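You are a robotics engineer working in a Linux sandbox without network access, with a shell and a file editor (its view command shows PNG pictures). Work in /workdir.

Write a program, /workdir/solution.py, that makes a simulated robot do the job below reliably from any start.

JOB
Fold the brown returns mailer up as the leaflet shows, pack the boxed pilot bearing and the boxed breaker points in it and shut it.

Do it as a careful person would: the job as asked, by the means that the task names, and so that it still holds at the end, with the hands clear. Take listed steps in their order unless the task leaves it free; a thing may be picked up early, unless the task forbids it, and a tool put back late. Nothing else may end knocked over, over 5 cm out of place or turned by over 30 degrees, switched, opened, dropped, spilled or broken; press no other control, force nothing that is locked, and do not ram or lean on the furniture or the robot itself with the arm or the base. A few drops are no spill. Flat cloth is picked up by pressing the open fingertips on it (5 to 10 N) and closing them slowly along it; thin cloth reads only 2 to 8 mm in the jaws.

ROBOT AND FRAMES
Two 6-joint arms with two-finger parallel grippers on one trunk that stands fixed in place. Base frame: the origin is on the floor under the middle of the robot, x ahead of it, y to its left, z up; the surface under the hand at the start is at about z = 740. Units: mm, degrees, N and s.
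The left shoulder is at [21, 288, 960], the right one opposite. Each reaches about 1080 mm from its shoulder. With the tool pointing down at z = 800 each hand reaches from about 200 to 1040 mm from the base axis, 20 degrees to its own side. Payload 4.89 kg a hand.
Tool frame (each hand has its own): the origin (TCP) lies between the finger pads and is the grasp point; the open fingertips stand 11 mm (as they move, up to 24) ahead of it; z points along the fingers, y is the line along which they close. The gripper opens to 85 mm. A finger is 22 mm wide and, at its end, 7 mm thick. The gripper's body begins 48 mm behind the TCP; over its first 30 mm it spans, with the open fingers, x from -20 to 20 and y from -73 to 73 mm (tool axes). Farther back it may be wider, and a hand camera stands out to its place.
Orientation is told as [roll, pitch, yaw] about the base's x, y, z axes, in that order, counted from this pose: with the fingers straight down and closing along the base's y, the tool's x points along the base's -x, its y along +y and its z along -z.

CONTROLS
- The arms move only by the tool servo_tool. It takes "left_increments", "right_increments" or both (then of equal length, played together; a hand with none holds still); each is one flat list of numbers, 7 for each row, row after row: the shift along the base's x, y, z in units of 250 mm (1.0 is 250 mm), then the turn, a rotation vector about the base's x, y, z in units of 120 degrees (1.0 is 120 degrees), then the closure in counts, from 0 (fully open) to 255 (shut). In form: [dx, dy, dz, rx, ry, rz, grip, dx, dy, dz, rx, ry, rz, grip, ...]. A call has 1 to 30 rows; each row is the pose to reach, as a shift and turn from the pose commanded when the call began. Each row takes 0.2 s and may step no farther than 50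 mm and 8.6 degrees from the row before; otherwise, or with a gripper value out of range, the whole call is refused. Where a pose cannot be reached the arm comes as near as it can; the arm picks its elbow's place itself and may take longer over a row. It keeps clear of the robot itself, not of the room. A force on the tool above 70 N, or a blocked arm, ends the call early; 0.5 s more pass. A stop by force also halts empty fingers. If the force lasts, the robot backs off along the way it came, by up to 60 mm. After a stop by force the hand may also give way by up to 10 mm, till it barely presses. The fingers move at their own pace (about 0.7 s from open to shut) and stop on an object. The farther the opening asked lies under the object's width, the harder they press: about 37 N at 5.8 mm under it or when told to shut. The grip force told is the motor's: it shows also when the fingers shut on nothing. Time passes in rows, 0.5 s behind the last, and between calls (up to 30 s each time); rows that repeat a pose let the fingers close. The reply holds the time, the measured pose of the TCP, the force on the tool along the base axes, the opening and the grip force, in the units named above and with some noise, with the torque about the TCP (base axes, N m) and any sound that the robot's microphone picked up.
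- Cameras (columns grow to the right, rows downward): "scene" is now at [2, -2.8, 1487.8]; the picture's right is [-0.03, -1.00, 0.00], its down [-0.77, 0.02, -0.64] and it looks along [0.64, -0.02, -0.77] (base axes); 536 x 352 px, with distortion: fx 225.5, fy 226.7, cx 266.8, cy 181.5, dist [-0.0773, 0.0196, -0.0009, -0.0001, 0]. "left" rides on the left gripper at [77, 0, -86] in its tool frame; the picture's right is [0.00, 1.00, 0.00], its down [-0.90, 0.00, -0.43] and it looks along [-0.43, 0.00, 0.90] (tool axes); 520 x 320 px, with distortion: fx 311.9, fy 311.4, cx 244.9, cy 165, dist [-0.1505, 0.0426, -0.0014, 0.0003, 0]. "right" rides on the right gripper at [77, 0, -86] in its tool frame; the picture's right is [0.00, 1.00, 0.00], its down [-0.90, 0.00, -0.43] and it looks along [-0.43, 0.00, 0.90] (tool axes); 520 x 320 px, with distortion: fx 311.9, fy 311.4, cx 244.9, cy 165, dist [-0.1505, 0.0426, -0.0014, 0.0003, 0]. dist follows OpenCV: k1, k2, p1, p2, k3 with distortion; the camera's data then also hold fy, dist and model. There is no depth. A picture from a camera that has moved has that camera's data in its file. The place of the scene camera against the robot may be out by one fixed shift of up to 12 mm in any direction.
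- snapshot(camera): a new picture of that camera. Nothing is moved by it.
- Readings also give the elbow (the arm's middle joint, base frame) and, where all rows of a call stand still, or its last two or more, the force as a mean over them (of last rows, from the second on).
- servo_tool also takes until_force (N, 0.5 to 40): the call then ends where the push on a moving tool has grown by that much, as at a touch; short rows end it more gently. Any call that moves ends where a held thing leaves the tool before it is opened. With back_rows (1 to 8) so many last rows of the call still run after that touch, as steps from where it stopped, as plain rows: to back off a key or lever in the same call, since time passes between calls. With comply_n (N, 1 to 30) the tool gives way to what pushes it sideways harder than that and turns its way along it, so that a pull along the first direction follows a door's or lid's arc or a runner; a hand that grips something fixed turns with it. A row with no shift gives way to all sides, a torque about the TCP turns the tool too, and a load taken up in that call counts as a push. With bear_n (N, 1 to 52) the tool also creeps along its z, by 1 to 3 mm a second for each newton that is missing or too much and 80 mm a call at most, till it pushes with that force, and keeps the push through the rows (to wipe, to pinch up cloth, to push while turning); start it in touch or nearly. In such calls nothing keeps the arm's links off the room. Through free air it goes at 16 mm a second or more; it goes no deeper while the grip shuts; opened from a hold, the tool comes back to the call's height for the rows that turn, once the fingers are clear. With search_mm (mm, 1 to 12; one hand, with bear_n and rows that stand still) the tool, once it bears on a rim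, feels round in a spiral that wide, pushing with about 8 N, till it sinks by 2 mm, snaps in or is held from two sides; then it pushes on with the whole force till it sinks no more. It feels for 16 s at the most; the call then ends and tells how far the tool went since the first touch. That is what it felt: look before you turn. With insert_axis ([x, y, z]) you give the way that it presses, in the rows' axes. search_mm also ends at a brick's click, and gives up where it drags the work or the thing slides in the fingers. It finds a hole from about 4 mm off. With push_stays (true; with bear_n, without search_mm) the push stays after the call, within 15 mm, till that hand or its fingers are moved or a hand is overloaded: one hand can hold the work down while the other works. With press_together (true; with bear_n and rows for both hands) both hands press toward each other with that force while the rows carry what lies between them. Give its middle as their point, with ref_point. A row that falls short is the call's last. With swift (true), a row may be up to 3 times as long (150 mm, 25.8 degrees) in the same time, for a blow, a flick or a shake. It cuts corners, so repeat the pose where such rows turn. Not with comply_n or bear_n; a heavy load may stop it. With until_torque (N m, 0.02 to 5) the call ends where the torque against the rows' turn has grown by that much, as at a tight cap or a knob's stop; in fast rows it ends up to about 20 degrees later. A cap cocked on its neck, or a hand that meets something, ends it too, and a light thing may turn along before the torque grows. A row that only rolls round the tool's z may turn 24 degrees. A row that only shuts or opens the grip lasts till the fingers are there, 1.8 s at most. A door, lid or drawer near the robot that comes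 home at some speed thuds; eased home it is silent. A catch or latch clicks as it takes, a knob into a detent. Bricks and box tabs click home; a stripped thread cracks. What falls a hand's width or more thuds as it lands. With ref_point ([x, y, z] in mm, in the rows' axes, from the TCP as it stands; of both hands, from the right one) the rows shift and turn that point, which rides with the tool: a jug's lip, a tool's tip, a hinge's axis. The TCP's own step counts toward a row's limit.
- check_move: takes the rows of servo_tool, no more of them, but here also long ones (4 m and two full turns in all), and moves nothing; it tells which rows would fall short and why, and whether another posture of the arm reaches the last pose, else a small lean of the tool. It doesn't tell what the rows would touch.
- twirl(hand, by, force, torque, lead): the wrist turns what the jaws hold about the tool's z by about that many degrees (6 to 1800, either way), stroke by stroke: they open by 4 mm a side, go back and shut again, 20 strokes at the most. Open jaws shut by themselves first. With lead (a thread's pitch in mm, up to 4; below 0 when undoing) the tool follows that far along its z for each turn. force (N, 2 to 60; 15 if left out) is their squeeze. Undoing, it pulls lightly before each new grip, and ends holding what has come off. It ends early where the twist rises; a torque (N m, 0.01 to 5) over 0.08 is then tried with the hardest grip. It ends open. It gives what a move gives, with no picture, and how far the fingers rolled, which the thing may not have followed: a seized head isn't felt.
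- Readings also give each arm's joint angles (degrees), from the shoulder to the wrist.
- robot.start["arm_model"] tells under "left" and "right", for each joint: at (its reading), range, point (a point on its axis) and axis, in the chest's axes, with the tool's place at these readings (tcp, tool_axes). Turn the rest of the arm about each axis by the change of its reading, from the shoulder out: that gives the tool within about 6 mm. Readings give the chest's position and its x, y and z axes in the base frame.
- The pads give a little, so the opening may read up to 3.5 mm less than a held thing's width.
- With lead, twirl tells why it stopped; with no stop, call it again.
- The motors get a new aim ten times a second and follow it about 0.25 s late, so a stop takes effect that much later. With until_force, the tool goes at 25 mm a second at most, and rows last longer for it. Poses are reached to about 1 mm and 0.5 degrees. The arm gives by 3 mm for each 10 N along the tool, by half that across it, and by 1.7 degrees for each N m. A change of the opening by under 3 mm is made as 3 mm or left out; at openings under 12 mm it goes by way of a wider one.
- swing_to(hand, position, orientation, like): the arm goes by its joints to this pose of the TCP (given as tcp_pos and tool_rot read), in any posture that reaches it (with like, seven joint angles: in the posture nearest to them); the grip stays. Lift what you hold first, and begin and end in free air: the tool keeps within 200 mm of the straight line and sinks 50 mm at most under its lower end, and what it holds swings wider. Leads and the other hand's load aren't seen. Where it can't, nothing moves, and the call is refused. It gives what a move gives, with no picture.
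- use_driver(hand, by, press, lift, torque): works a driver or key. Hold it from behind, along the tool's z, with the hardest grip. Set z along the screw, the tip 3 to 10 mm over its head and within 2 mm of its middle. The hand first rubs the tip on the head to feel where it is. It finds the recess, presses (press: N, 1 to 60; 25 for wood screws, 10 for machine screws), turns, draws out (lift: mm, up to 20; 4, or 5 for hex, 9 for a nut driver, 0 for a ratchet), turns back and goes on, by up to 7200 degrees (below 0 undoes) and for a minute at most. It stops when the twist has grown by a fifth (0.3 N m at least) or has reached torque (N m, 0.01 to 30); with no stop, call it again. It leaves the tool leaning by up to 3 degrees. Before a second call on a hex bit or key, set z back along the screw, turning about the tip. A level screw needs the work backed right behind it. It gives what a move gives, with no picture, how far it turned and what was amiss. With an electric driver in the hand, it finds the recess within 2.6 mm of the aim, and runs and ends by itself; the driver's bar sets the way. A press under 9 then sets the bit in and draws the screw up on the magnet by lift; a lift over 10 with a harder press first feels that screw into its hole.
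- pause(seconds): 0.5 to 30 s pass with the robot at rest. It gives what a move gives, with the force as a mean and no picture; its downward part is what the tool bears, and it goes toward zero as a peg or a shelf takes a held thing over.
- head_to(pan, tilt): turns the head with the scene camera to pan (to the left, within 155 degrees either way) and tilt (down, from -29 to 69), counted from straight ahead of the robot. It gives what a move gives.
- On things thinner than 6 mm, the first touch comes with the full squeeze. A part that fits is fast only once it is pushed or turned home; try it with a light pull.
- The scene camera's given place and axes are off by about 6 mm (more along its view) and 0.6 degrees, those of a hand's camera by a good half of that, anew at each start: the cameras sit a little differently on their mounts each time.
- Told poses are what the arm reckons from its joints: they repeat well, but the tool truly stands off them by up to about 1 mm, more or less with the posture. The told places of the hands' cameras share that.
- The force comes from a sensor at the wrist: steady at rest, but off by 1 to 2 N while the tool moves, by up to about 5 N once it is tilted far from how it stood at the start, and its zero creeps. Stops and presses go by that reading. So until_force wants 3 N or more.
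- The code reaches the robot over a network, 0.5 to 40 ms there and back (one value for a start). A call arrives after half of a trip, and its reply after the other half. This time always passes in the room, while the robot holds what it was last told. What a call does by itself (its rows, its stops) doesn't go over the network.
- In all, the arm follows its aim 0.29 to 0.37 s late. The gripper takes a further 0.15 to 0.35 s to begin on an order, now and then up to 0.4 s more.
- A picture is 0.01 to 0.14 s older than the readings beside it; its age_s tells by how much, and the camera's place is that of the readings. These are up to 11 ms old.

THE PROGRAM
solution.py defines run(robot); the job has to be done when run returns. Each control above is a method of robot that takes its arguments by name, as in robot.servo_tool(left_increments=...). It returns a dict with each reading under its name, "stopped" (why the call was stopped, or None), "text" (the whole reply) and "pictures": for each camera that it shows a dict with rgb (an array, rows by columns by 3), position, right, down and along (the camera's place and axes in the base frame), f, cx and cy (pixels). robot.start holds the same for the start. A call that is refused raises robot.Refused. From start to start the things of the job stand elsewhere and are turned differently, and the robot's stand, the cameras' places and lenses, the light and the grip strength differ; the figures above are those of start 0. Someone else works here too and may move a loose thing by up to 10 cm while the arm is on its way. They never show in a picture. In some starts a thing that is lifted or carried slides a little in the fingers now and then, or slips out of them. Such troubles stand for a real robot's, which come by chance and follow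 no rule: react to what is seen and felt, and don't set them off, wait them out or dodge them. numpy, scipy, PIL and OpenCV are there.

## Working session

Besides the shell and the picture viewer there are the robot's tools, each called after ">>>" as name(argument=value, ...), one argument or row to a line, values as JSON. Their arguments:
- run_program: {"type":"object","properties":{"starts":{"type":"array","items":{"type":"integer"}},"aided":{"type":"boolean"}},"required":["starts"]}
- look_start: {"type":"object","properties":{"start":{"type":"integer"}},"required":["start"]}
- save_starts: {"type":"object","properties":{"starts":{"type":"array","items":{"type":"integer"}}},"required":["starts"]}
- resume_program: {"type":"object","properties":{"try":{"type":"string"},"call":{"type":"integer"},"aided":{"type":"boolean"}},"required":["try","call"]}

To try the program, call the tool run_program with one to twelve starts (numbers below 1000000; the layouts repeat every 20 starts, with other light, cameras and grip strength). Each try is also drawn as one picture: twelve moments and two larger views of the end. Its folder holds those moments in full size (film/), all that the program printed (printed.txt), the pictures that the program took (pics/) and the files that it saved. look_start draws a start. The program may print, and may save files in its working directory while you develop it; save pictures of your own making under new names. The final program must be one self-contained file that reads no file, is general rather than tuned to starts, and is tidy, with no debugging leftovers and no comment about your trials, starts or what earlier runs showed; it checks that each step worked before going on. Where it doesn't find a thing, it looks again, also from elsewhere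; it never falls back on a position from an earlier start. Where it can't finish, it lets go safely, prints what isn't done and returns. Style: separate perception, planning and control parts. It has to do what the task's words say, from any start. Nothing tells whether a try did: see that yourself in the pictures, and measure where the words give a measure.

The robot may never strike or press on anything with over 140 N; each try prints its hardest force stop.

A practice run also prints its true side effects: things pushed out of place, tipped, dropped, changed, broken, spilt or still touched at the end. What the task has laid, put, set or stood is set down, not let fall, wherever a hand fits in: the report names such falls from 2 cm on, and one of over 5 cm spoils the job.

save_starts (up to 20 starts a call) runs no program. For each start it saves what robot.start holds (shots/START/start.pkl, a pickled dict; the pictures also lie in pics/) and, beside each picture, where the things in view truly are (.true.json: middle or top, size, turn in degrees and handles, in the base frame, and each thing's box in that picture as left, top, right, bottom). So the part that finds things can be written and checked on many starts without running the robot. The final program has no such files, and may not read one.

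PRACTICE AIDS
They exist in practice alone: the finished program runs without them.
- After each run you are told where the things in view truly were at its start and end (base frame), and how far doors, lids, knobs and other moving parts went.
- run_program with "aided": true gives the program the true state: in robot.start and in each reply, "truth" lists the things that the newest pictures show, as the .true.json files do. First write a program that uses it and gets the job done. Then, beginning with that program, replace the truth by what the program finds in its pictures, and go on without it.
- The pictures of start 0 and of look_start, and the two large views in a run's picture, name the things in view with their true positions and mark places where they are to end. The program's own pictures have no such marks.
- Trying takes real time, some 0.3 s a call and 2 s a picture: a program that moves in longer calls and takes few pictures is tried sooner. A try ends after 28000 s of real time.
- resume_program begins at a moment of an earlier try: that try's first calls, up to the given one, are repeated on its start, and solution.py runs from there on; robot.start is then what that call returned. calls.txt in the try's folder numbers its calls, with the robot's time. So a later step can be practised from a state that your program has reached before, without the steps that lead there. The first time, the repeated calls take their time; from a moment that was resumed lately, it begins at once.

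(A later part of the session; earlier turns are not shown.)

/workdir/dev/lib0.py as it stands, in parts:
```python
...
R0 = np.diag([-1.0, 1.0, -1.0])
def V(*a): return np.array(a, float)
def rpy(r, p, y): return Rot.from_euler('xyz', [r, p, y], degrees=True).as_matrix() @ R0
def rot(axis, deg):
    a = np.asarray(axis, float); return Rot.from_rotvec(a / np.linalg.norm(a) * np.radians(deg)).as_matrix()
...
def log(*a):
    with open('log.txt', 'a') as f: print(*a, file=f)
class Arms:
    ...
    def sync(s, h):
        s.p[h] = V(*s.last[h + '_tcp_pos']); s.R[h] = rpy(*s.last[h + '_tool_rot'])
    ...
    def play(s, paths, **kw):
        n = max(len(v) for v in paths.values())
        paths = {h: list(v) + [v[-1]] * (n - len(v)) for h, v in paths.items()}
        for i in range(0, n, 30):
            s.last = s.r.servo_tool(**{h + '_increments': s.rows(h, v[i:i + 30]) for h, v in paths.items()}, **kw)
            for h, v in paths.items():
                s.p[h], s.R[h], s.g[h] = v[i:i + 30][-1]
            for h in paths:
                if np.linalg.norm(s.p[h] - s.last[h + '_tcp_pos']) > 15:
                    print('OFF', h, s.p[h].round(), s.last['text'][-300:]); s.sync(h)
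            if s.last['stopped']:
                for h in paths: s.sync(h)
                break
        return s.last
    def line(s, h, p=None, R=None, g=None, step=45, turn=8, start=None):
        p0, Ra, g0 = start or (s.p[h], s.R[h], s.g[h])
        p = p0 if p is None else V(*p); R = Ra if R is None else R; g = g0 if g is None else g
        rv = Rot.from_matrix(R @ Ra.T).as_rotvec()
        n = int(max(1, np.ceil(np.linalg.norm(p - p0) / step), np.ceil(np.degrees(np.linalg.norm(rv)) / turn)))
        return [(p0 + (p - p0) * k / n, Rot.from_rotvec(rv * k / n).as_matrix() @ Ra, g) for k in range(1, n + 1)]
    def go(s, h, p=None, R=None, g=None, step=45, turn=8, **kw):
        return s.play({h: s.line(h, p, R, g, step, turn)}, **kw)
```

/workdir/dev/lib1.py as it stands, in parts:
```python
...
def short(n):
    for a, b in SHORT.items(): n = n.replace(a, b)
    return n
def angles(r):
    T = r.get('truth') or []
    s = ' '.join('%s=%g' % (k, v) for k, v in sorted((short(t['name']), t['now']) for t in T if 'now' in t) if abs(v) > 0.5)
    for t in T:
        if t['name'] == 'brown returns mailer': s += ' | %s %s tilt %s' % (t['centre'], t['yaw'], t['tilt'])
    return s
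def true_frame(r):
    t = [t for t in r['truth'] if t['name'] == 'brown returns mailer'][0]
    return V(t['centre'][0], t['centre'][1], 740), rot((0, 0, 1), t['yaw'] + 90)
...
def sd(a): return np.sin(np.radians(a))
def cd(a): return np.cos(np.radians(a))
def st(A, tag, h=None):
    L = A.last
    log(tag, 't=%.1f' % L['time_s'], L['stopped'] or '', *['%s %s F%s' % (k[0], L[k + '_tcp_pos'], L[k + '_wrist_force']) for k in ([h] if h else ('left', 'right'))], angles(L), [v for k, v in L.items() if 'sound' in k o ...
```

```bash
cd /workdir; cat > dev/e1.py <<'EOF'
def run(robot):
    A = Arms(robot)
    o, M = true_frame(robot.start)
    W = lambda *p: o + M @ V(*p)
    RL = M @ rpy(0, 25, 0)
    A.play({'left': A.line('left', W(60, 0, 100), RL, 0), 'right': A.line('right', W(-160, -100, 150), M @ R0, 255)})
    A.go('left', W(35, -10, 14) - RL[:, 2] * 11, RL); st(A, 'above')
    A.go('left', W(35, -10, -5) - RL[:, 2] * 11, RL, step=3, until_force=5)
    A.go('left', A.p['left'] - V(0, 0, 14)); st(A, 'press')
    y = -30
    def mv(tag, l, still=2):
        A.play({'right': l + [l[-1]] * still}); st(A, tag, 'right')
    def attempt(name, Rl, edge, g, lean0, lean1, bite):
        nonlocal o, M
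        o, M = true_frame(A.last)
        def pose(a, r, lean, dz=0):
            R = M @ rot((0, 1, 0), -lean) @ Rl
            return W(-51.5 - r * cd(a), y, r * sd(a) + dz) - R @ edge, R, g
        p, R, _ = pose(0, 70, lean0, 25)
        A.go('right', p, R, g)
        mv(name + ' down', A.line('right', pose(0, 68, lean0, 0.0)[0], step=10))
        mv(name + ' bite', A.line('right', pose(0, 63 - bite, lean0, 0.0)[0], step=3))
        for a0, a1 in ((0, 10), (10, 20), (20, 30)):
            mv(name + ' a%d' % a1, [pose(a, 63 - bite, lean0 + (lean1 - lean0) * min(a / 20, 1)) for a in np.linspace(a0, a1, 5)[1:]], 1)
            if not ' F=' in ' ' + angles(A.last): break
        p = A.p['right']
        A.go('right', p + M @ V(-30, 0, 0)); st(A, 'off', 'right')
        a = [t['now'] for t in A.last['truth'] if t['name'].endswith('front wall')][0]
        if a > 1:
            A.go('right', W(-150, y, 80), M @ R0, 255); A.go('right', W(-100, y, 80)); A.go('right', W(-100, y, 27), step=10); A.go('right', W(-100, y, 80)); st(A, 'flattened', 'right')
        A.go('right', W(-170, y, 80))
    attempt('x', R0, V(-11, 0, 24), 255, 0, 0, 5)
    attempt('xlean', R0, V(-11, 0, 24), 255, 0, 30, 5)
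    attempt('y', rpy(0, 0, 90), V(0, -7, 24), 255, 0, 0, 5)
    attempt('ylean', rpy(0, 0, 90), V(0, -7, 24), 255, 0, 30, 5)
    A.last = A.last | robot.snapshot(camera='left')
EOF
cat dev/lib0.py dev/lib1.py dev/e1.py > solution.py
```

```text
(no output)
```

>>> run_program(
  starts=[0],
  aided=true,
)

```text
start 0: the program ran to its end; ended at 78 s after 49 calls; force stops 0; side effects: return box is still touched; picture: runs/011_start0/film.png
truly, at the start (base frame, mm): brown returns mailer middle [596.0, -83.0, 741.0], turned -93.0 degrees; boxed pilot bearing middle [669.0, 228.0, 749.0], turned -128.0 degrees; brown returns mailer inside top [600.0, -83.0, 743.0], turned -93.0 degrees; boxed breaker points middle [590.0, -372.0, 749.0], turned -87.0 degrees; brown returns mailer left inner wall middle [606.0, 106.0, 741.0], turned to -0.0 degrees (shut 90.0, open 0.0); brown returns mailer left wall top middle [604.0, 72.0, 741.0], turned to -0.0 degrees (shut 90.0, open 0.0); brown returns mailer left front ear middle [520.0, 29.0, 741.0], turned to -0.0 degrees (shut 90.0, open 0.0); brown returns mailer left outer wall middle [602.0, 37.0, 741.0], turned to -0.0 degrees (shut 90.0, open 0.0); brown returns mailer right inner wall middle [586.0, -271.0, 741.0], turned to -0.0 degrees (shut 90.0, open 0.0); brown returns mailer right wall top middle [587.0, -237.0, 741.0], turned to -0.0 degrees (shut 90.0, open 0.0); brown returns mailer left back ear middle [683.0, 20.0, 741.0], turned to 0.0 degrees (shut 90.0, open 0.0); brown returns mailer right outer wall middle [589.0, -202.0, 741.0], turned to -0.0 degrees (shut 90.0, open 0.0); brown returns mailer front wall middle [513.0, -78.0, 741.0], turned to 0.0 degrees (shut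 90.0, open 0.0); brown returns mailer right back ear middle [671.0, -194.0, 741.0], turned to 0.0 degrees (shut 90.0, open 0.0); brown returns mailer right front ear middle [508.0, -186.0, 741.0], turned to -0.0 degrees (shut 90.0, open 0.0); brown returns mailer left lid wing middle [765.0, 9.0, 741.0], turned to 0.0 degrees (shut 90.0, open 0.0)
truly, at the end (base frame, mm): brown returns mailer middle [602.0, -84.0, 741.0], turned -93.0 degrees; brown returns mailer inside top [606.0, -84.0, 743.0], turned -93.0 degrees; boxed breaker points middle [590.0, -372.0, 749.0], turned -87.0 degrees; brown returns mailer back wall middle [685.0, -88.0, 742.0], turned to 0.2 degrees (shut 90.0, open 0.0); brown returns mailer right back ear middle [678.0, -195.0, 742.0], turned to 0.1 degrees (shut 90.0, open 0.0); brown returns mailer right outer wall middle [596.0, -203.0, 742.0], turned to 0.6 degrees (shut 90.0, open 0.0); brown returns mailer front wall middle [519.0, -79.0, 746.0], turned to 8.5 degrees (shut 90.0, open 0.0); brown returns mailer left back ear middle [689.0, 20.0, 742.0], turned to 0.1 degrees (shut 90.0, open 0.0); brown returns mailer lid middle [766.0, -92.0, 742.0], turned to 0.2 degrees (shut 90.0, open 0.0); brown returns mailer left outer wall middle [608.0, 36.0, 742.0], turned to 0.9 degrees (shut 90.0, open 0.0); brown returns mailer right front ear middle [515.0, -187.0, 746.0], turned to -0.1 degrees (shut 90.0, open 0.0); brown returns mailer right wall top middle [594.0, -238.0, 742.0], turned to -0.1 degrees (shut 90.0, open 0.0); brown returns mailer left lid wing middle [771.0, 8.0, 742.0], turned to -0.0 degrees (shut 90.0, open 0.0); brown returns mailer left front ear middle [526.0, 28.0, 746.0], turned to -0.1 degrees (shut 90.0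, open 0.0); brown returns mailer left wall top middle [609.0, 71.0, 743.0], turned to -0.1 degrees (shut 90.0, open 0.0); brown returns mailer right inner wall middle [592.0, -272.0, 742.0], turned to -0.1 degrees (shut 90.0, open 0.0)
truly, parts that move: brown returns mailer left inner wall turns from 90 (shut) to 0 (open) degrees: -0 at the start, -0 to -0 on the way, -0 at the end; brown returns mailer left wall top turns from 90 (shut) to 0 (open) degrees: -0 at the start, -0.1 to -0 on the way, -0.1 at the end; brown returns mailer left front ear turns from 90 (shut) to 0 (open) degrees: -0 at the start, -0.1 to -0 on the way, -0.1 at the end; brown returns mailer left outer wall turns from 90 (shut) to 0 (open) degrees: -0 at the start, -0 to 0.9 on the way, 0.9 at the end; brown returns mailer right inner wall turns from 90 (shut) to 0 (open) degrees: -0 at the start, -0.1 to -0 on the way, -0.1 at the end; brown returns mailer right wall top turns from 90 (shut) to 0 (open) degrees: -0 at the start, -0.1 to -0 on the way, -0.1 at the end; brown returns mailer left back ear turns from 90 (shut) to 0 (open) degrees: 0 at the start, 0 to 0.1 on the way, 0.1 at the end; brown returns mailer right outer wall turns from 90 (shut) to 0 (open) degrees: -0 at the start, -0 to 0.9 on the way, 0.6 at the end
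```

```bash
cd /workdir; cat runs/011_start0/log.txt | grep -v "^   " | cut -c1-200 | sed 's/tilt 0//' 
```

```text
above t=3.4  l [635.4, -94.9, 764.0] F[0.5, -0.6, -0.9] r [431.1, -174.9, 890.1] F[-0.1, -0.5, -0.3]  | [596.0, -83.0, 741.0] -93.0  
press t=5.9  l [635.2, -95.4, 756.4] F[-9.4, 4.7, 31.0] r [430.3, -174.7, 890.6] F[0.2, -0.7, -0.2]  | [596.0, -83.0, 741.0] -93.0  
x down t=9.1  r [463.7, -106.2, 764.4] F[-0.3, -0.3, 0.2]  | [596.0, -83.0, 741.0] -93.0  
x bite t=11.0  r [470.7, -107.1, 764.1] F[-9.0, -1.4, 0.7]  | [597.0, -83.0, 741.0] -93.0  
x a10 t=12.7  r [471.6, -107.4, 772.9] F[-7.5, -1.3, -1.0] B=1.2 F=5.2 | [598.0, -83.0, 742.0] -93.0 tilt 1 
x a20 t=14.4  r [473.1, -107.4, 782.2] F[-9.2, -0.6, -0.4] B=3.6 F=7.5 Lout=0.6 Rout=0.6 | [598.0, -83.0, 745.0] -93.0 tilt 4 
x a30 t=16.1  r [475.8, -107.2, 792.5] F[-14.5, -0.7, 0.0] B=4.7 F=13.6 Lout=0.8 Rout=0.9 | [599.0, -83.0, 746.0] -93.0 tilt 5 
off t=17.0  r [451.6, -105.5, 793.6] F[0.0, -0.6, -0.1] Lout=0.6 | [599.0, -83.0, 741.0] -93.0  
xlean down t=20.7  r [466.0, -106.3, 764.2] F[-0.4, -0.1, 0.5] Lout=0.6 | [599.0, -83.0, 741.0] -93.0  
xlean bite t=22.6  r [472.5, -106.7, 764.0] F[-12.5, -1.0, 2.2] Lout=0.6 | [599.0, -83.0, 741.0] -93.0  
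xlean a10 t=24.3  r [468.1, -106.6, 769.6] F[-10.2, 0.3, 0.2] B=0.9 F=5.8 Lout=0.6 | [600.0, -84.0, 742.0] -93.0 tilt 1 
xlean a20 t=26.0  r [465.6, -106.7, 775.6] F[-14.3, 1.3, 1.6] B=2.8 F=10.8 Lout=0.6 | [601.0, -84.0, 744.0] -93.0 tilt 3 
xlean a30 t=27.7  r [469.4, -106.9, 784.5] F[-13.2, 0.5, 2.7] B=1.3 F=23.5 Lout=0.6 Rout=0.6 | [601.0, -84.0, 743.0] -93.0 tilt 1 
off t=28.6  r [444.5, -104.9, 784.9] F[-0.6, 0.3, 1.3] F=5.2 Rout=0.6 | [601.0, -84.0, 741.0] -93.0  
flattened t=34.3  r [496.8, -107.4, 820.4] F[0.2, -0.5, -0.3] F=4.5 Rout=0.6 | [600.0, -84.0, 741.0] -93.0  
y down t=40.2  r [471.4, -107.3, 764.7] F[-0.5, -0.3, -0.1] F=4.5 Rout=0.6 | [600.0, -84.0, 741.0] -93.0  
y bite t=42.1  r [474.5, -107.6, 764.0] F[-19.0, -0.5, 3.9] F=4.1 Rout=0.6 | [601.0, -84.0, 741.0] -93.0  
y a10 t=43.8  r [477.0, -107.6, 773.9] F[-15.6, -0.5, 1.7] F=13.4 Rout=0.6 | [602.0, -84.0, 741.0] -93.0  
y a20 t=45.5  r [480.1, -107.8, 783.5] F[-13.6, -0.6, 1.9] F=22.6 Rout=0.6 | [602.0, -84.0, 741.0] -93.0  
y a30 t=47.2  r [485.8, -107.8, 793.8] F[-11.8, 0.0, 3.0] F=33.2 Rout=0.6 | [602.0, -84.0, 741.0] -93.0  
off t=48.1  r [459.7, -107.3, 793.5] F[-0.2, 0.2, 0.2] F=10.6 Rout=0.6 | [602.0, -84.0, 741.0] -93.0  
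flattened t=55.3  r [497.9, -108.3, 820.1] F[-0.5, -0.2, -0.7] F=8.7 Rout=0.6 | [601.0, -84.0, 741.0] -93.0  
ylean down t=61.2  r [472.5, -107.4, 764.7] F[0.1, -0.9, 0.9] F=8.7 Rout=0.6 | [601.0, -84.0, 741.0] -93.0  
ylean bite t=63.1  r [474.9, -107.4, 763.6] F[-21.3, -0.3, 4.8] F=7.4 Rout=0.6 | [602.0, -84.0, 741.0] -93.0  
ylean a10 t=64.8  r [474.3, -107.7, 771.6] F[-9.5, -0.1, 2.8] F=18.2 Rout=0.6 | [602.0, -84.0, 741.0] -93.0  
ylean a20 t=66.5  r [474.5, -107.4, 777.8] F[-3.5, 0.0, 0.1] B=1.6 F=24.4 | [602.0, -84.0, 743.0] -93.0 tilt 2 
ylean a30 t=68.2  r [477.6, -107.7, 787.2] F[-6.2, -0.9, 1.4] B=3.4 F=28.4 Rout=0.6 | [603.0, -84.0, 744.0] -93.0 tilt 3 
off t=69.1  r [449.6, -106.0, 787.0] F[-0.8, -0.1, 2.2] F=11.2 Lout=0.9 Rout=0.6 | [602.0, -84.0, 741.0] -93.0  
flattened t=76.4  r [498.5, -108.7, 820.3] F[-0.7, 0.0, 0.9] F=8.5 Lout=0.9 Rout=0.6 | [602.0, -84.0, 741.0] -93.0  
```

```bash
cd /workdir; cat >> dev/lib1.py <<'EOF'
def ang(A, name):
    v = [t['now'] for t in A.last['truth'] if short(t['name']) == name]
    return v[0] if v else None
EOF
cat > dev/e1.py <<'EOF'
def run(robot):
    A = Arms(robot)
    o, M = true_frame(robot.start)
    W = lambda *p: o + M @ V(*p)
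    RL = M @ rpy(0, 25, 0)
    A.play({'left': A.line('left', W(60, 0, 100), RL, 0), 'right': A.line('right', W(-160, -100, 150), M @ rpy(0, 0, 90), 255)})
    A.go('left', W(-5, -10, 14) - RL[:, 2] * 11, RL); st(A, 'above')
    A.go('left', W(-5, -10, -5) - RL[:, 2] * 11, RL, step=3, until_force=5)
    A.go('left', A.p['left'] - V(0, 0, 12)); st(A, 'press')
    y = -30
    def mv(tag, l, still=2):
        A.play({'right': l + [l[-1]] * still}); st(A, tag, 'right')
    Rl, edge, g, bite = rpy(0, 0, 90), V(0, -7, 24), 255, 4
    def pose(a, r, lean, dz=0):
        R = M @ rot((0, 1, 0), -lean) @ Rl
        return W(-51.5 - r * cd(a), y, r * sd(a) + dz) - R @ edge, R, g
    A.go('right', *pose(0, 70, 0, 25))
    mv('down', A.line('right', pose(0, 68, 0)[0], step=10))
    mv('bite', A.line('right', pose(0, 63 - bite, 0)[0], step=3))
    mv('a40', [pose(a, 63 - bite - a / 10, min(a, 25)) for a in np.linspace(0, 40, 11)[1:]])
    mv('a80', [pose(a, 55 - (a - 40) / 4, 25) for a in np.linspace(40, 80, 7)[1:]])
    mv('off', A.line('right', A.p['right'] + M @ V(-60, 0, 10), step=10))
    A.go('left', W(60, 0, 100)); A.go('left', W(0, 350, 250), M @ R0); st(A, 'free')
    o, M = true_frame(A.last)
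    def hold(a, r, g):
        R = M @ rot((0, 1, 0), a - 90) @ Rl
        return W(-51.5 - r * cd(a), y, 1.5 + r * sd(a)), R, g
    a0 = ang(A, 'F')
    mv('pre', A.line('right', *hold(a0, 110, 170)))
    mv('in', A.line('right', *hold(a0, 54, 170), step=10))
    mv('grip', [hold(a0, 54, 255)] * 3)
    for a in (90, 110, 130, 145, 155):
        mv('a%d' % a, [hold(b, 53, 255) for b in np.linspace(a0, a, 16)[1:]], 4); log('   ', A.last['right_torque'], A.last['right_grip_width'])
        if a == 145:
            A.last = robot.pause(seconds=15); st(A, 'held', 'right'); log('   ', A.last['right_torque'], A.last['right_grip_width'])
        a0 = 0.71 * a - 12
        mv('back', [hold(b, 54, 255) for b in np.linspace(a, a0, 10)[1:]], 4); log('   ', A.last['right_torque'], A.last['right_grip_width'])
        mv('open', [hold(a0, 54, 150)] * 4)
        A.last = robot.pause(seconds=3); st(A, 'rest', 'right')
        a0 = ang(A, 'F')
        mv('grip', [hold(a0, 54, 150)] * 2 + [hold(a0, 54, 255)] * 3)
    mv('open', [hold(a0, 54, 150)] * 4)
    A.last = robot.pause(seconds=30); st(A, 'rest', 'right')
EOF
cat dev/lib0.py dev/lib1.py dev/e1.py > solution.py
```

```text
(no output)
```

>>> run_program(
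  starts=[0],
  aided=true,
)

```text
start 0: the program crashed; ended at 26 s after 15 calls; force stops 0; side effects: none; picture: runs/012_start0/film.png
truly, at the start (base frame, mm): brown returns mailer middle [596.0, -83.0, 741.0], turned -93.0 degrees; boxed pilot bearing middle [669.0, 228.0, 749.0], turned -128.0 degrees; brown returns mailer inside top [600.0, -83.0, 743.0], turned -93.0 degrees; boxed breaker points middle [590.0, -372.0, 749.0], turned -87.0 degrees; brown returns mailer left inner wall middle [606.0, 106.0, 741.0], turned to -0.0 degrees (shut 90.0, open 0.0); brown returns mailer left wall top middle [604.0, 72.0, 741.0], turned to -0.0 degrees (shut 90.0, open 0.0); brown returns mailer left front ear middle [520.0, 29.0, 741.0], turned to -0.0 degrees (shut 90.0, open 0.0); brown returns mailer left outer wall middle [602.0, 37.0, 741.0], turned to -0.0 degrees (shut 90.0, open 0.0); brown returns mailer right inner wall middle [586.0, -271.0, 741.0], turned to -0.0 degrees (shut 90.0, open 0.0); brown returns mailer right wall top middle [587.0, -237.0, 741.0], turned to -0.0 degrees (shut 90.0, open 0.0); brown returns mailer left back ear middle [683.0, 20.0, 741.0], turned to 0.0 degrees (shut 90.0, open 0.0); brown returns mailer right outer wall middle [589.0, -202.0, 741.0], turned to -0.0 degrees (shut 90.0, open 0.0); brown returns mailer front wall middle [513.0, -78.0, 741.0], turned to 0.0 degrees (shut 90.0, open 0.0); brown returns mailer right back ear middle [671.0, -194.0, 741.0], turned to 0.0 degrees (shut 90.0, open 0.0); brown returns mailer right front ear middle [508.0, -186.0, 741.0], turned to -0.0 degrees (shut 90.0, open 0.0); brown returns mailer left lid wing middle [765.0, 9.0, 741.0], turned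 to 0.0 degrees (shut 90.0, open 0.0)
truly, at the end (base frame, mm): brown returns mailer middle [597.0, -83.0, 742.0], turned -93.0 degrees; boxed pilot bearing middle [669.0, 228.0, 749.0], turned -128.0 degrees; brown returns mailer inside top [601.0, -83.0, 743.0], turned -93.0 degrees; brown returns mailer front wall middle [515.0, -78.0, 742.0], turned to 0.2 degrees (shut 90.0, open 0.0); brown returns mailer right front ear middle [510.0, -186.0, 742.0], turned to 0.0 degrees (shut 90.0, open 0.0); brown returns mailer left front ear middle [521.0, 29.0, 742.0], turned to 0.0 degrees (shut 90.0, open 0.0); brown returns mailer right outer wall middle [591.0, -203.0, 742.0], turned to 0.2 degrees (shut 90.0, open 0.0); brown returns mailer right wall top middle [589.0, -237.0, 742.0], turned to -0.0 degrees (shut 90.0, open 0.0); brown returns mailer left outer wall middle [603.0, 37.0, 742.0], turned to 0.0 degrees (shut 90.0, open 0.0); brown returns mailer right inner wall middle [587.0, -271.0, 742.0], turned to -0.0 degrees (shut 90.0, open 0.0); brown returns mailer back wall middle [680.0, -87.0, 742.0], turned to 0.0 degrees (shut 90.0, open 0.0); brown returns mailer left wall top middle [605.0, 72.0, 742.0], turned to -0.0 degrees (shut 90.0, open 0.0); brown returns mailer right back ear middle [673.0, -194.0, 742.0], turned to 0.0 degrees (shut 90.0, open 0.0); brown returns mailer left inner wall middle [607.0, 106.0, 742.0], turned to -0.0 degrees (shut 90.0, open 0.0); brown returns mailer left back ear middle [684.0, 20.0, 742.0], turned to 0.0 degrees (shut 90.0, open 0.0); brown returns mailer lid middle [761.0, -91.0, 742.0], turned to -0.0 degrees (shut 90.0, open 0.0)
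truly, parts that move: brown returns mailer left inner wall turns from 90 (shut) to 0 (open) degrees: -0 at the start, -0 to -0 on the way, -0 at the end; brown returns mailer left wall top turns from 90 (shut) to 0 (open) degrees: -0 at the start, -0 to -0 on the way, -0 at the end; brown returns mailer left front ear turns from 90 (shut) to 0 (open) degrees: -0 at the start, -0 to -0 on the way, 0 at the end; brown returns mailer left outer wall turns from 90 (shut) to 0 (open) degrees: -0 at the start, -0 to -0 on the way, 0 at the end; brown returns mailer right inner wall turns from 90 (shut) to 0 (open) degrees: -0 at the start, -0 to -0 on the way, -0 at the end; brown returns mailer right wall top turns from 90 (shut) to 0 (open) degrees: -0 at the start, -0 to -0 on the way, -0 at the end; brown returns mailer left back ear turns from 90 (shut) to 0 (open) degrees: 0 at the start, 0 to 0 on the way, 0 at the end; brown returns mailer right outer wall turns from 90 (shut) to 0 (open) degrees: -0 at the start, -0 to 0.2 on the way, 0.2 at the end
OFF right [ 434. -105.  742.] d as far as the arm can: row 5 (row 5: the arm would meet the robot's body; short by 8.0 mm and 7.0 degrees)
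right joints allow a turn about the tool's z of: [230.0, -110.0]
chest position: [0.1, 0.1, 960.1]
chest axes: [[1.0, 0.0, 0.0], [0.0, 1.0, 0.0], [0.0, 0.0, 1.0]]
head pan, tilt: [-1.8, 50.4]
OFF right [ 490. -107.  742.]  as far as the arm can: row 1 (row 1: the arm would meet the robot's body; short by 10.0 mm and 6.0 degrees)
right joints allow a turn about the tool's z of: [230.0, -110.0]
chest position: [0.1, 0.1, 960.1]
chest axes: [[1.0, 0.0, 0.0], [0.0, 1.0, 0.0], [0.0, 0.0, 1.0]]
head pan, tilt: [-1.8, 50.4]
Traceback (most recent call last):
  File "solution.py", line 106, in run
    mv('grip', [hold(a0, 54, 255)] * 3)
    ~~^^^^^^^^^^^^^^^^^^^^^^^^^^^^^^^^^
  File "solution.py", line 87, in mv
    A.play({'right': l + [l[-1]] * still}); st(A, tag, 'right')
    ~~~~~~^^^^^^^^^^^^^^^^^^^^^^^^^^^^^^^^
  File "solution.py", line 34, in play
    s.last = s.r.servo_tool(**{h + '_increments': s.rows(h, v[i:i + 30]) for h, v in paths.items()}, **kw)
             ~~~~~~~~~~~~~~^^^^^^^^^^^^^^^^^^^^^^^^^^^^^^^^^^^^^^^^^^^^^^^^^^^^^^^^^^^^^^^^^^^^^^^^^^^^^^^
Refused: row 1 steps farther than a row can; nothing moved
```

```bash
cd /workdir; cat runs/012_start0/log.txt | cut -c1-200 | sed 's/tilt 0//; s/[LR]out=0.[0-9]//g' 
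```

```text
above t=4.2  l [594.5, -92.9, 764.2] F[0.7, -0.8, -0.4] r [430.7, -175.0, 890.0] F[-0.2, -0.3, 0.4]  | [596.0, -83.0, 741.0] -93.0  
press t=6.7  l [595.4, -93.1, 756.5] F[-4.8, 3.0, 26.7] r [430.3, -174.8, 890.3] F[0.1, -0.6, 0.6]  | [596.0, -83.0, 741.0] -93.0  
down t=9.7  r [467.2, -107.0, 764.4] F[-0.8, -0.3, 0.2]  | [596.0, -83.0, 741.0] -93.0  
bite t=11.6  r [475.3, -106.6, 766.0] F[-2.8, -0.3, 4.4]  | [596.0, -83.0, 741.0] -93.0  
a40 t=14.7  r [483.6, -107.9, 794.7] F[-0.9, 0.2, 0.6]  | [596.0, -83.0, 741.0] -93.0  
a80 t=17.0  r [517.9, -109.3, 803.6] F[-0.7, 0.5, 1.1]  | [596.0, -83.0, 741.0] -93.0  
off t=19.6  r [458.2, -106.2, 813.8] F[-0.7, -0.1, 1.4]  | [596.0, -83.0, 741.0] -93.0  
free t=23.4  l [613.6, 267.6, 989.5] F[0.2, -0.3, 0.3] r [458.7, -106.0, 813.5] F[-1.4, 0.9, 0.9]  | [597.0, -83.0, 742.0] -93.0  
pre t=25.1  r [447.5, -105.7, 780.9] F[-2.0, 0.4, 2.6]  | [597.0, -83.0, 742.0] -93.0  
in t=26.0  r [447.6, -105.7, 780.9] F[-1.8, 0.2, 2.3]  | [597.0, -83.0, 742.0] -93.0  
```

```bash
cd /workdir; python3 - <<'EOF'
s=open('dev/e1.py').read()
s=s.replace("M @ rpy(0, 0, 90), 255)})","M @ R0, 255)})")
s=s.replace("Rl, edge, g, bite = rpy(0, 0, 90), V(0, -7, 24), 255, 4","Rl, edge, g, bite = R0, V(-11, 0, 24), 255, 5")
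s=s.replace("    def hold(a, r, g):\n","    Rl = rpy(0, 0, 90)\n    A.go('right', W(-150, y, 120))\n    def hold(a, r, g):\n")
open('dev/e1.py','w').write(s)
EOF
cat dev/lib0.py dev/lib1.py dev/e1.py > solution.py
```

```text
(no output)
```

>>> run_program(
  starts=[0],
  aided=true,
)

```text
start 0: the program crashed; ended at 63 s after 26 calls; force stops 0; side effects: none; picture: runs/013_start0/film.png
truly, at the start (base frame, mm): brown returns mailer middle [596.0, -83.0, 741.0], turned -93.0 degrees; boxed pilot bearing middle [669.0, 228.0, 749.0], turned -128.0 degrees; brown returns mailer inside top [600.0, -83.0, 743.0], turned -93.0 degrees; boxed breaker points middle [590.0, -372.0, 749.0], turned -87.0 degrees; brown returns mailer left inner wall middle [606.0, 106.0, 741.0], turned to -0.0 degrees (shut 90.0, open 0.0); brown returns mailer left wall top middle [604.0, 72.0, 741.0], turned to -0.0 degrees (shut 90.0, open 0.0); brown returns mailer left front ear middle [520.0, 29.0, 741.0], turned to -0.0 degrees (shut 90.0, open 0.0); brown returns mailer left outer wall middle [602.0, 37.0, 741.0], turned to -0.0 degrees (shut 90.0, open 0.0); brown returns mailer right inner wall middle [586.0, -271.0, 741.0], turned to -0.0 degrees (shut 90.0, open 0.0); brown returns mailer right wall top middle [587.0, -237.0, 741.0], turned to -0.0 degrees (shut 90.0, open 0.0); brown returns mailer left back ear middle [683.0, 20.0, 741.0], turned to 0.0 degrees (shut 90.0, open 0.0); brown returns mailer right outer wall middle [589.0, -202.0, 741.0], turned to -0.0 degrees (shut 90.0, open 0.0); brown returns mailer front wall middle [513.0, -78.0, 741.0], turned to 0.0 degrees (shut 90.0, open 0.0); brown returns mailer right back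 ear middle [671.0, -194.0, 741.0], turned to 0.0 degrees (shut 90.0, open 0.0); brown returns mailer right front ear middle [508.0, -186.0, 741.0], turned to -0.0 degrees (shut 90.0, open 0.0); brown returns mailer left lid wing middle [765.0, 9.0, 741.0], turned to 0.0 degrees (shut 90.0, open 0.0)
truly, at the end (base frame, mm): brown returns mailer middle [602.0, -82.0, 742.0], turned -93.0 degrees; boxed pilot bearing middle [669.0, 228.0, 749.0], turned -128.0 degrees; brown returns mailer inside top [606.0, -83.0, 743.0], turned -93.0 degrees; brown returns mailer front wall middle [534.0, -79.0, 768.0], turned to 57.0 degrees (shut 90.0, open 0.0); brown returns mailer right front ear middle [529.0, -186.0, 767.0], turned to 0.1 degrees (shut 90.0, open 0.0); brown returns mailer right outer wall middle [596.0, -202.0, 742.0], turned to 0.2 degrees (shut 90.0, open 0.0); brown returns mailer left front ear middle [540.0, 28.0, 767.0], turned to 0.0 degrees (shut 90.0, open 0.0); brown returns mailer right wall top middle [594.0, -237.0, 742.0], turned to -0.0 degrees (shut 90.0, open 0.0); brown returns mailer back wall middle [685.0, -87.0, 741.0], turned to 0.2 degrees (shut 90.0, open 0.0); brown returns mailer left outer wall middle [608.0, 37.0, 742.0], turned to 0.1 degrees (shut 90.0, open 0.0); brown returns mailer right back ear middle [678.0, -194.0, 742.0], turned to 0.3 degrees (shut 90.0, open 0.0); brown returns mailer right inner wall middle [592.0, -271.0, 742.0], turned to -0.0 degrees (shut 90.0, open 0.0); brown returns mailer left wall top middle [610.0, 72.0, 742.0], turned to -0.0 degrees (shut 90.0, open 0.0); brown returns mailer left back ear middle [689.0, 21.0, 742.0], turned to 0.0 degrees (shut 90.0, open 0.0); brown returns mailer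 left inner wall middle [612.0, 106.0, 742.0], turned to -0.0 degrees (shut 90.0, open 0.0); brown returns mailer lid middle [766.0, -91.0, 742.0], turned to 0.1 degrees (shut 90.0, open 0.0)
truly, parts that move: brown returns mailer left inner wall turns from 90 (shut) to 0 (open) degrees: -0 at the start, -0 to -0 on the way, -0 at the end; brown returns mailer left wall top turns from 90 (shut) to 0 (open) degrees: -0 at the start, -0 to -0 on the way, -0 at the end; brown returns mailer left front ear turns from 90 (shut) to 0 (open) degrees: -0 at the start, -0 to -0 on the way, 0 at the end; brown returns mailer left outer wall turns from 90 (shut) to 0 (open) degrees: -0 at the start, -0 to 0.2 on the way, 0.1 at the end; brown returns mailer right inner wall turns from 90 (shut) to 0 (open) degrees: -0 at the start, -0 to -0 on the way, -0 at the end; brown returns mailer right wall top turns from 90 (shut) to 0 (open) degrees: -0 at the start, -0 to -0 on the way, -0 at the end; brown returns mailer left back ear turns from 90 (shut) to 0 (open) degrees: 0 at the start, 0 to 0 on the way, 0 at the end; brown returns mailer right outer wall turns from 90 (shut) to 0 (open) degrees: -0 at the start, -0 to 0.3 on the way, 0.2 at the end
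OFF right [ 515. -109.  801.] int angles: [26.0, 25.3, 0.0, 128.0, 176.9, 102.6, 26.3]
right_elbow: [220.1, -334.1, 1343.9]
right joints allow a turn about the tool's z of: [150.0, -200.0]
chest position: [-1.1, 0.2, 959.8]
chest axes: [[1.0, 0.0, 0.0013], [0.0, 1.0, -0.0001], [-0.0013, 0.0001, 1.0]]
head pan, tilt: [-1.8, 50.4]
OFF right [ 453. -106.  829.] int angles: [29.5, 22.3, 0.0, 134.0, 177.5, 103.1, 29.8]
right_elbow: [197.1, -335.2, 1353.0]
right joints allow a turn about the tool's z of: [140.0, -200.0]
chest position: [-0.3, 0.0, 960.0]
chest axes: [[1.0, 0.0, 0.0003], [0.0, 1.0, -0.0001], [-0.0003, 0.0001, 1.0]]
head pan, tilt: [-1.8, 50.4]
Traceback (most recent call last):
  File "solution.py", line 118, in run
    mv('grip', [hold(a0, 54, 150)] * 2 + [hold(a0, 54, 255)] * 3)
    ~~^^^^^^^^^^^^^^^^^^^^^^^^^^^^^^^^^^^^^^^^^^^^^^^^^^^^^^^^^^^
  File "solution.py", line 87, in mv
    A.play({'right': l + [l[-1]] * still}); st(A, tag, 'right')
    ~~~~~~^^^^^^^^^^^^^^^^^^^^^^^^^^^^^^^^
  File "solution.py", line 34, in play
    s.last = s.r.servo_tool(**{h + '_increments': s.rows(h, v[i:i + 30]) for h, v in paths.items()}, **kw)
             ~~~~~~~~~~~~~~^^^^^^^^^^^^^^^^^^^^^^^^^^^^^^^^^^^^^^^^^^^^^^^^^^^^^^^^^^^^^^^^^^^^^^^^^^^^^^^
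Refused: row 1 steps farther than a row can; nothing moved
```

```bash
cd /workdir; cat runs/013_start0/log.txt | cut -c1-200 | sed 's/tilt 0//; s/[LR]out=0.[0-9]//g' 
```

```text
above t=3.6  l [595.0, -92.8, 764.0] F[0.8, -1.0, -0.3] r [430.9, -174.7, 890.1] F[0.2, -0.7, -0.2]  | [596.0, -83.0, 741.0] -93.0  
press t=6.2  l [595.2, -93.1, 756.4] F[-7.9, 4.5, 27.2] r [430.3, -174.5, 890.3] F[-0.1, -0.6, -0.2]  | [596.0, -83.0, 741.0] -93.0  
down t=9.2  r [463.6, -105.9, 764.3] F[-0.1, -0.7, -0.1]  | [596.0, -83.0, 741.0] -93.0  
bite t=11.1  r [470.9, -106.6, 763.8] F[-9.5, -1.8, 1.9]  | [597.0, -83.0, 741.0] -93.0  
a40 t=14.2  r [476.2, -107.4, 794.7] F[-16.3, -2.2, 7.6] F=35.9 | [600.0, -83.0, 741.0] -93.0  
a80 t=16.5  r [512.6, -108.8, 818.6] F[-13.8, -6.2, 40.3] F=77.4 | [600.0, -83.0, 741.0] -93.0  
off t=19.0  r [454.4, -105.9, 811.5] F[-0.4, 0.0, 0.3] F=37.3 | [600.0, -83.0, 741.0] -93.0  
free t=22.8  l [613.6, 267.3, 989.9] F[0.3, -0.4, -0.1] r [454.8, -105.7, 811.4] F[0.0, 0.7, 1.1] F=37.3 | [601.0, -83.0, 742.0] -93.0  
pre t=27.4  r [460.9, -105.9, 807.9] F[-1.8, 1.0, 2.3] F=37.3 | [601.0, -83.0, 742.0] -93.0  
in t=29.7  r [505.5, -108.5, 774.1] F[-2.0, 1.0, 1.7] F=37.3 | [601.0, -83.0, 742.0] -93.0  
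grip t=32.0  r [505.5, -108.5, 774.1] F[-1.9, 0.3, 1.9] F=37 | [601.0, -83.0, 742.0] -93.0  
a90 t=36.5  r [548.8, -109.8, 795.3] F[0.0, 0.0, 1.3] F=89.4 | [602.0, -83.0, 742.0] -93.0  
    [-0.02, -0.15, 0.07] 2.9
back t=39.8  r [514.7, -108.7, 784.9] F[-1.1, 0.3, 1.9] F=51.5 | [601.0, -82.0, 742.0] -93.0  
    [-0.09, 0.04, -0.09] 2.9
open t=42.3  r [514.7, -108.7, 784.9] F[-0.6, 0.3, 1.8] F=45.2 | [601.0, -83.0, 742.0] -93.0  
rest t=45.9  r [514.7, -108.7, 784.9] F[-0.7, 0.8, 1.8] F=45.2 | [601.0, -83.0, 742.0] -93.0  
grip t=49.0  r [511.1, -108.6, 779.7] F[-1.0, 0.6, 2.3] F=44.9 | [602.0, -83.0, 742.0] -93.0  
a110 t=53.6  r [567.0, -110.6, 791.9] F[-0.8, -0.9, 0.8] F=109.6 | [602.0, -82.0, 742.0] -93.0  
    [0.27, -0.18, -0.02] 2.9
back t=56.9  r [526.7, -109.0, 791.2] F[-0.6, 0.3, 1.1] F=65.7 | [602.0, -82.0, 742.0] -93.0  
    [-0.08, -0.02, -0.04] 2.9
open t=59.6  r [526.7, -109.0, 791.2] F[-0.3, 0.0, 1.4] F=57 | [602.0, -82.0, 742.0] -93.0  
rest t=63.2  r [526.7, -109.0, 791.2] F[-0.3, -0.1, 1.5] F=57 | [602.0, -82.0, 742.0] -93.0  
```

```bash
cd /workdir; tail -3 runs/013_start0/calls.txt; python3 - <<'EOF'
s=open('dev/lib0.py').read()
s=s.replace("print('OFF', h, s.p[h].round(), s.last['text'][-300:]); s.sync(h)","log('OFF', h, s.p[h].round(), s.last[h + '_tcp_pos'], [l for l in s.last['text'].split('\\n') if 'short' in l]); s.sync(h)")
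s=s.replace("        n = max(len(v) for v in paths.values())\n","        paths = {h: s.dense(h, v) for h, v in paths.items()} if len(paths) == 1 else paths\n        n = max(len(v) for v in paths.values())\n")
s=s.replace("    def line(s","""    def dense(s, h, v):
        out = []; cur = (s.p[h], s.R[h], s.g[h])
        for q in v:
            out += s.line(h, *q, start=cur); cur = q
        return out
    def line(s""")
open('dev/lib0.py','w').write(s)
EOF
cat > dev/e1.py <<'EOF'
def run(robot):
    A = Arms(robot)
    o, M = true_frame(robot.start)
    W = lambda *p: o + M @ V(*p)
    y = -27
    def mv(tag, l, still=2):
        A.play({'right': l + [l[-1]] * still}); st(A, tag, 'right')
    Rl = rpy(0, 0, 90)
    def hold(a, r, g):
        R = M @ rot((0, 1, 0), a - 90) @ Rl
        return W(-51.5 - r * cd(a), y, 1.5 + r * sd(a)), R, g
    a0 = ang(A, 'F')
    mv('grip', [hold(a0, 54, 150)] * 2 + [hold(a0, 54, 255)] * 3)
    for a, T in ((130, 0), (130, 25), (130, 0), (145, 0), (155, 0), (162, 0)):
        mv('a%d' % a, [hold(b, 53, 255) for b in np.linspace(a0, a, 14)[1:]], 4); log('   ', A.last['right_torque'], A.last['right_grip_width'])
        if T:
            A.last = robot.pause(seconds=T); st(A, 'held', 'right'); log('   ', A.last['right_torque'], A.last['right_grip_width'])
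        a0 = 0.6 * (a - 15)
        mv('back', [hold(b, 54, 255) for b in np.linspace(a, a0, 10)[1:]], 4); log('   ', A.last['right_torque'], A.last['right_grip_width'])
        mv('open', [hold(a0, 54, 150)] * 4)
        a0 = ang(A, 'F')
        mv('grip', [hold(a0, 54, 150)] * 2 + [hold(a0, 54, 255)] * 3)
    mv('open', [hold(a0, 54, 150)] * 4)
    A.last = robot.pause(seconds=30); st(A, 'rest', 'right')
EOF
cat dev/lib0.py dev/lib1.py dev/e1.py > solution.py
```

```text
23 56.9 s servo_tool
24 59.6 s servo_tool
25 63.2 s pause
```

>>> resume_program(
  try="013_start0",
  call=25,
  aided=true,
)

```text
start 0: the program ran to its end; ended at 203 s after 28 calls; force stops 1, the hardest at 91 N; side effects: none; picture: runs/014_start0/film.png
truly, at the start (base frame, mm): brown returns mailer middle [596.0, -83.0, 741.0], turned -93.0 degrees; boxed pilot bearing middle [669.0, 228.0, 749.0], turned -128.0 degrees; brown returns mailer inside top [600.0, -83.0, 743.0], turned -93.0 degrees; boxed breaker points middle [590.0, -372.0, 749.0], turned -87.0 degrees; brown returns mailer left inner wall middle [606.0, 106.0, 741.0], turned to -0.0 degrees (shut 90.0, open 0.0); brown returns mailer left wall top middle [604.0, 72.0, 741.0], turned to -0.0 degrees (shut 90.0, open 0.0); brown returns mailer left front ear middle [520.0, 29.0, 741.0], turned to -0.0 degrees (shut 90.0, open 0.0); brown returns mailer left outer wall middle [602.0, 37.0, 741.0], turned to -0.0 degrees (shut 90.0, open 0.0); brown returns mailer right inner wall middle [586.0, -271.0, 741.0], turned to -0.0 degrees (shut 90.0, open 0.0); brown returns mailer right wall top middle [587.0, -237.0, 741.0], turned to -0.0 degrees (shut 90.0, open 0.0); brown returns mailer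 left back ear middle [683.0, 20.0, 741.0], turned to 0.0 degrees (shut 90.0, open 0.0); brown returns mailer right outer wall middle [589.0, -202.0, 741.0], turned to -0.0 degrees (shut 90.0, open 0.0); brown returns mailer front wall middle [513.0, -78.0, 741.0], turned to 0.0 degrees (shut 90.0, open 0.0); brown returns mailer right back ear middle [671.0, -194.0, 741.0], turned to 0.0 degrees (shut 90.0, open 0.0); brown returns mailer right front ear middle [508.0, -186.0, 741.0], turned to -0.0 degrees (shut 90.0, open 0.0); brown returns mailer left lid wing middle [765.0, 9.0, 741.0], turned to 0.0 degrees (shut 90.0, open 0.0)
truly, at the end (base frame, mm): brown returns mailer middle [602.0, -83.0, 742.0], turned -93.0 degrees; boxed pilot bearing middle [669.0, 228.0, 749.0], turned -128.0 degrees; brown returns mailer inside top [606.0, -83.0, 743.0], turned -93.0 degrees; boxed breaker points middle [590.0, -372.0, 749.0], turned -87.0 degrees; brown returns mailer front wall middle [549.0, -80.0, 773.0], turned to 86.5 degrees (shut 90.0, open 0.0); brown returns mailer right front ear middle [539.0, -187.0, 771.0], turned to -10.8 degrees (shut 90.0, open 0.0); brown returns mailer right outer wall middle [595.0, -203.0, 742.0], turned to 0.5 degrees (shut 90.0, open 0.0); brown returns mailer left front ear middle [550.0, 27.0, 771.0], turned to -10.8 degrees (shut 90.0, open 0.0); brown returns mailer right wall top middle [594.0, -237.0, 742.0], turned to 0.0 degrees (shut 90.0, open 0.0); brown returns mailer back wall middle [685.0, -87.0, 741.0], turned to 0.1 degrees (shut 90.0, open 0.0); brown returns mailer left outer wall middle [608.0, 37.0, 742.0], turned to 0.5 degrees (shut 90.0, open 0.0); brown returns mailer right back ear middle [678.0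, -194.0, 742.0], turned to 1.3 degrees (shut 90.0, open 0.0); brown returns mailer right inner wall middle [592.0, -271.0, 743.0], turned to 0.0 degrees (shut 90.0, open 0.0); brown returns mailer left wall top middle [610.0, 72.0, 742.0], turned to 0.0 degrees (shut 90.0, open 0.0); brown returns mailer left back ear middle [689.0, 20.0, 742.0], turned to 0.4 degrees (shut 90.0, open 0.0); brown returns mailer lid middle [766.0, -91.0, 742.0], turned to 0.1 degrees (shut 90.0, open 0.0)
truly, parts that move: brown returns mailer left inner wall turns from 90 (shut) to 0 (open) degrees: -0 at the start, -0 to -0 on the way, -0 at the end; brown returns mailer left wall top turns from 90 (shut) to 0 (open) degrees: -0 at the start, -0 to -0 on the way, 0 at the end; brown returns mailer left front ear turns from 90 (shut) to 0 (open) degrees: -0 at the start, -26.1 to -0 on the way, -10.8 at the end; brown returns mailer left outer wall turns from 90 (shut) to 0 (open) degrees: -0 at the start, -0 to 0.9 on the way, 0.5 at the end; brown returns mailer right inner wall turns from 90 (shut) to 0 (open) degrees: -0 at the start, -0 to -0 on the way, 0 at the end; brown returns mailer right wall top turns from 90 (shut) to 0 (open) degrees: -0 at the start, -0 to -0 on the way, 0 at the end; brown returns mailer left back ear turns from 90 (shut) to 0 (open) degrees: 0 at the start, 0 to 0.4 on the way, 0.4 at the end; brown returns mailer right outer wall turns from 90 (shut) to 0 (open) degrees: -0 at the start, -0 to 1.1 on the way, 0.5 at the end
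```

```bash
cd /workdir; cat $(ls -d runs/* | tail -1)/log.txt | cut -c1-200 | sed 's/tilt 0//; s/[LR]out=0.[0-9]//g' 
```

```text
grip t=66.5  r [519.8, -104.6, 786.4] F[-0.8, 0.8, 1.8] F=57 | [602.0, -82.0, 742.0] -93.0  
a130 t=70.6  r [583.1, -107.7, 782.9] F[0.1, -0.3, 0.7] F=129.9 | [602.0, -82.0, 741.0] -93.0  
    [0.12, 0.05, 0.09] 2.9
back t=73.9  r [529.6, -105.3, 791.8] F[-0.4, -0.5, 2.5] F=68.8 | [602.0, -83.0, 742.0] -93.0  
    [0.12, -0.05, -0.03] 2.9
open t=76.4  r [529.6, -105.3, 791.8] F[-0.8, -0.1, 1.5] F=67.8 | [602.0, -83.0, 742.0] -93.0  
grip t=79.5  r [528.7, -105.3, 790.8] F[-0.5, 0.2, 1.6] F=67.7 | [602.0, -83.0, 742.0] -93.0  
a130 t=83.6  r [583.3, -108.0, 782.4] F[-0.3, 0.0, 1.9] F=130 | [602.0, -83.0, 741.0] -93.0  
    [0.08, 0.0, 0.16] 3.2
held t=109.1  r [583.2, -108.0, 782.4] F[-0.2, 0.0, 1.9] F=130.1 | [602.0, -83.0, 741.0] -93.0  
    [0.07, 0.05, 0.13] 3.2
back t=112.4  r [529.6, -105.6, 791.8] F[-1.8, -1.3, 5.5] F=69 | [602.0, -83.0, 742.0] -93.0  
    [0.4, 0.05, 0.13] 2.9
open t=114.9  r [529.6, -105.6, 791.8] F[-0.2, 0.2, 2.1] F=69 | [602.0, -83.0, 742.0] -93.0  
grip t=117.6  r [529.6, -105.6, 791.8] F[-0.4, -0.3, 2.1] F=69 | [602.0, -83.0, 742.0] -93.0  
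a130 t=121.7  r [583.7, -108.2, 782.9] F[0.2, 0.0, 1.6] F=130.2 | [602.0, -82.0, 741.0] -93.0  
    [0.13, 0.06, 0.06] 2.9
back t=125.0  r [529.6, -105.3, 792.2] F[-0.1, 1.1, 3.8] F=68.9 | [602.0, -82.0, 742.0] -93.0  
    [-0.12, -0.01, 0.02] 2.9
open t=127.3  r [529.5, -105.4, 791.3] F[-0.4, 0.2, 2.1] F=68.9 | [602.0, -82.0, 742.0] -93.0  
grip t=130.0  r [529.5, -105.4, 791.4] F[-0.5, 0.7, 2.4] F=68.8 | [602.0, -82.0, 742.0] -93.0  
a145 t=134.1  r [593.0, -108.2, 773.6] F[-1.4, -1.8, 3.6] F=143.5 Lfe=-12.9 Rfe=-12.9 | [602.0, -82.0, 742.0] -93.0  
    [0.12, -0.13, -0.04] 2.9
back t=137.4  r [537.4, -105.3, 794.4] F[0.0, 1.0, 1.5] F=77.7 Lfe=-1 Rfe=-1 | [602.0, -82.0, 741.0] -93.0  
    [-0.12, 0.02, 0.01] 2.9
open t=139.9  r [538.4, -105.3, 794.3] F[-0.1, 0.5, 1.0] F=77.8 Lfe=-1 Rfe=-1 | [603.0, -82.0, 742.0] -93.0  
grip t=142.7  r [537.7, -105.4, 794.3] F[0.4, 0.8, 1.7] F=77.7 Lfe=-1 Rfe=-1 | [602.0, -82.0, 741.0] -93.0  
a155 t=146.8  r [597.6, -108.2, 770.0] F[-3.6, -1.4, 18.2] B=0.7 F=148.5 Lfe=-24.2 Rfe=-24.2 | [604.0, -82.0, 742.0] -93.0 tilt 1 
    [0.08, -1.06, 0.0] 4.9
back t=150.1  r [543.5, -106.3, 795.7] F[-0.1, 0.2, 2.8] F=84 Lfe=-9.6 Rfe=-9.6 | [602.0, -83.0, 742.0] -93.0  
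    [0.11, 0.07, 0.03] 2.9
open t=153.0  r [543.5, -106.4, 795.7] F[-0.4, 0.2, 1.4] F=83.9 Lfe=-9.6 Rfe=-9.6 | [602.0, -83.0, 742.0] -93.0  
grip t=155.9  r [543.4, -105.8, 794.9] F[-0.5, -0.1, 1.1] F=83.9 Lfe=-9.6 Rfe=-9.6 | [602.0, -83.0, 742.0] -93.0  
OFF right [ 599. -109.  758.] [602.5, -107.6, 775.6] []
a162 t=159.8 stopped in row 15 (right hand): the force on the tool passed its limit at 91 N (the readings are from after the stop); the commanded pose is now the measured one r [602.5, -107.6, 775.6] 
    [-0.02, -0.08, 0.04] 3.2
back t=164.7  r [546.7, -106.4, 796.3] F[0.2, -0.4, 0.5] F=88.2 Lfe=-10.8 Rbe=1.3 Rfe=-10.8 | [601.0, -83.0, 742.0] -93.0 tilt 1 
    [0.03, 0.04, 0.01] 2.9
open t=167.0  r [546.7, -106.4, 796.3] F[0.5, -0.5, 0.5] F=86.5 Lfe=-10.8 Rbe=1.3 Rfe=-10.8 | [601.0, -83.0, 742.0] -93.0  
grip t=170.1  r [545.8, -105.9, 796.5] F[0.2, 0.2, 1.2] F=86.8 Lfe=-10.8 Rbe=1.3 Rfe=-10.8 | [602.0, -83.0, 742.0] -93.0  
open t=172.4  r [545.8, -105.9, 796.5] F[-0.2, -0.1, 1.2] F=86.5 Lfe=-10.8 Rbe=1.3 Rfe=-10.8 | [602.0, -83.0, 742.0] -93.0  
rest t=202.9  r [545.8, -105.9, 796.5] F[0.0, 0.2, 1.1] F=86.5 Lfe=-10.8 Rbe=1.3 Rfe=-10.8 | [602.0, -83.0, 742.0] -93.0  
```

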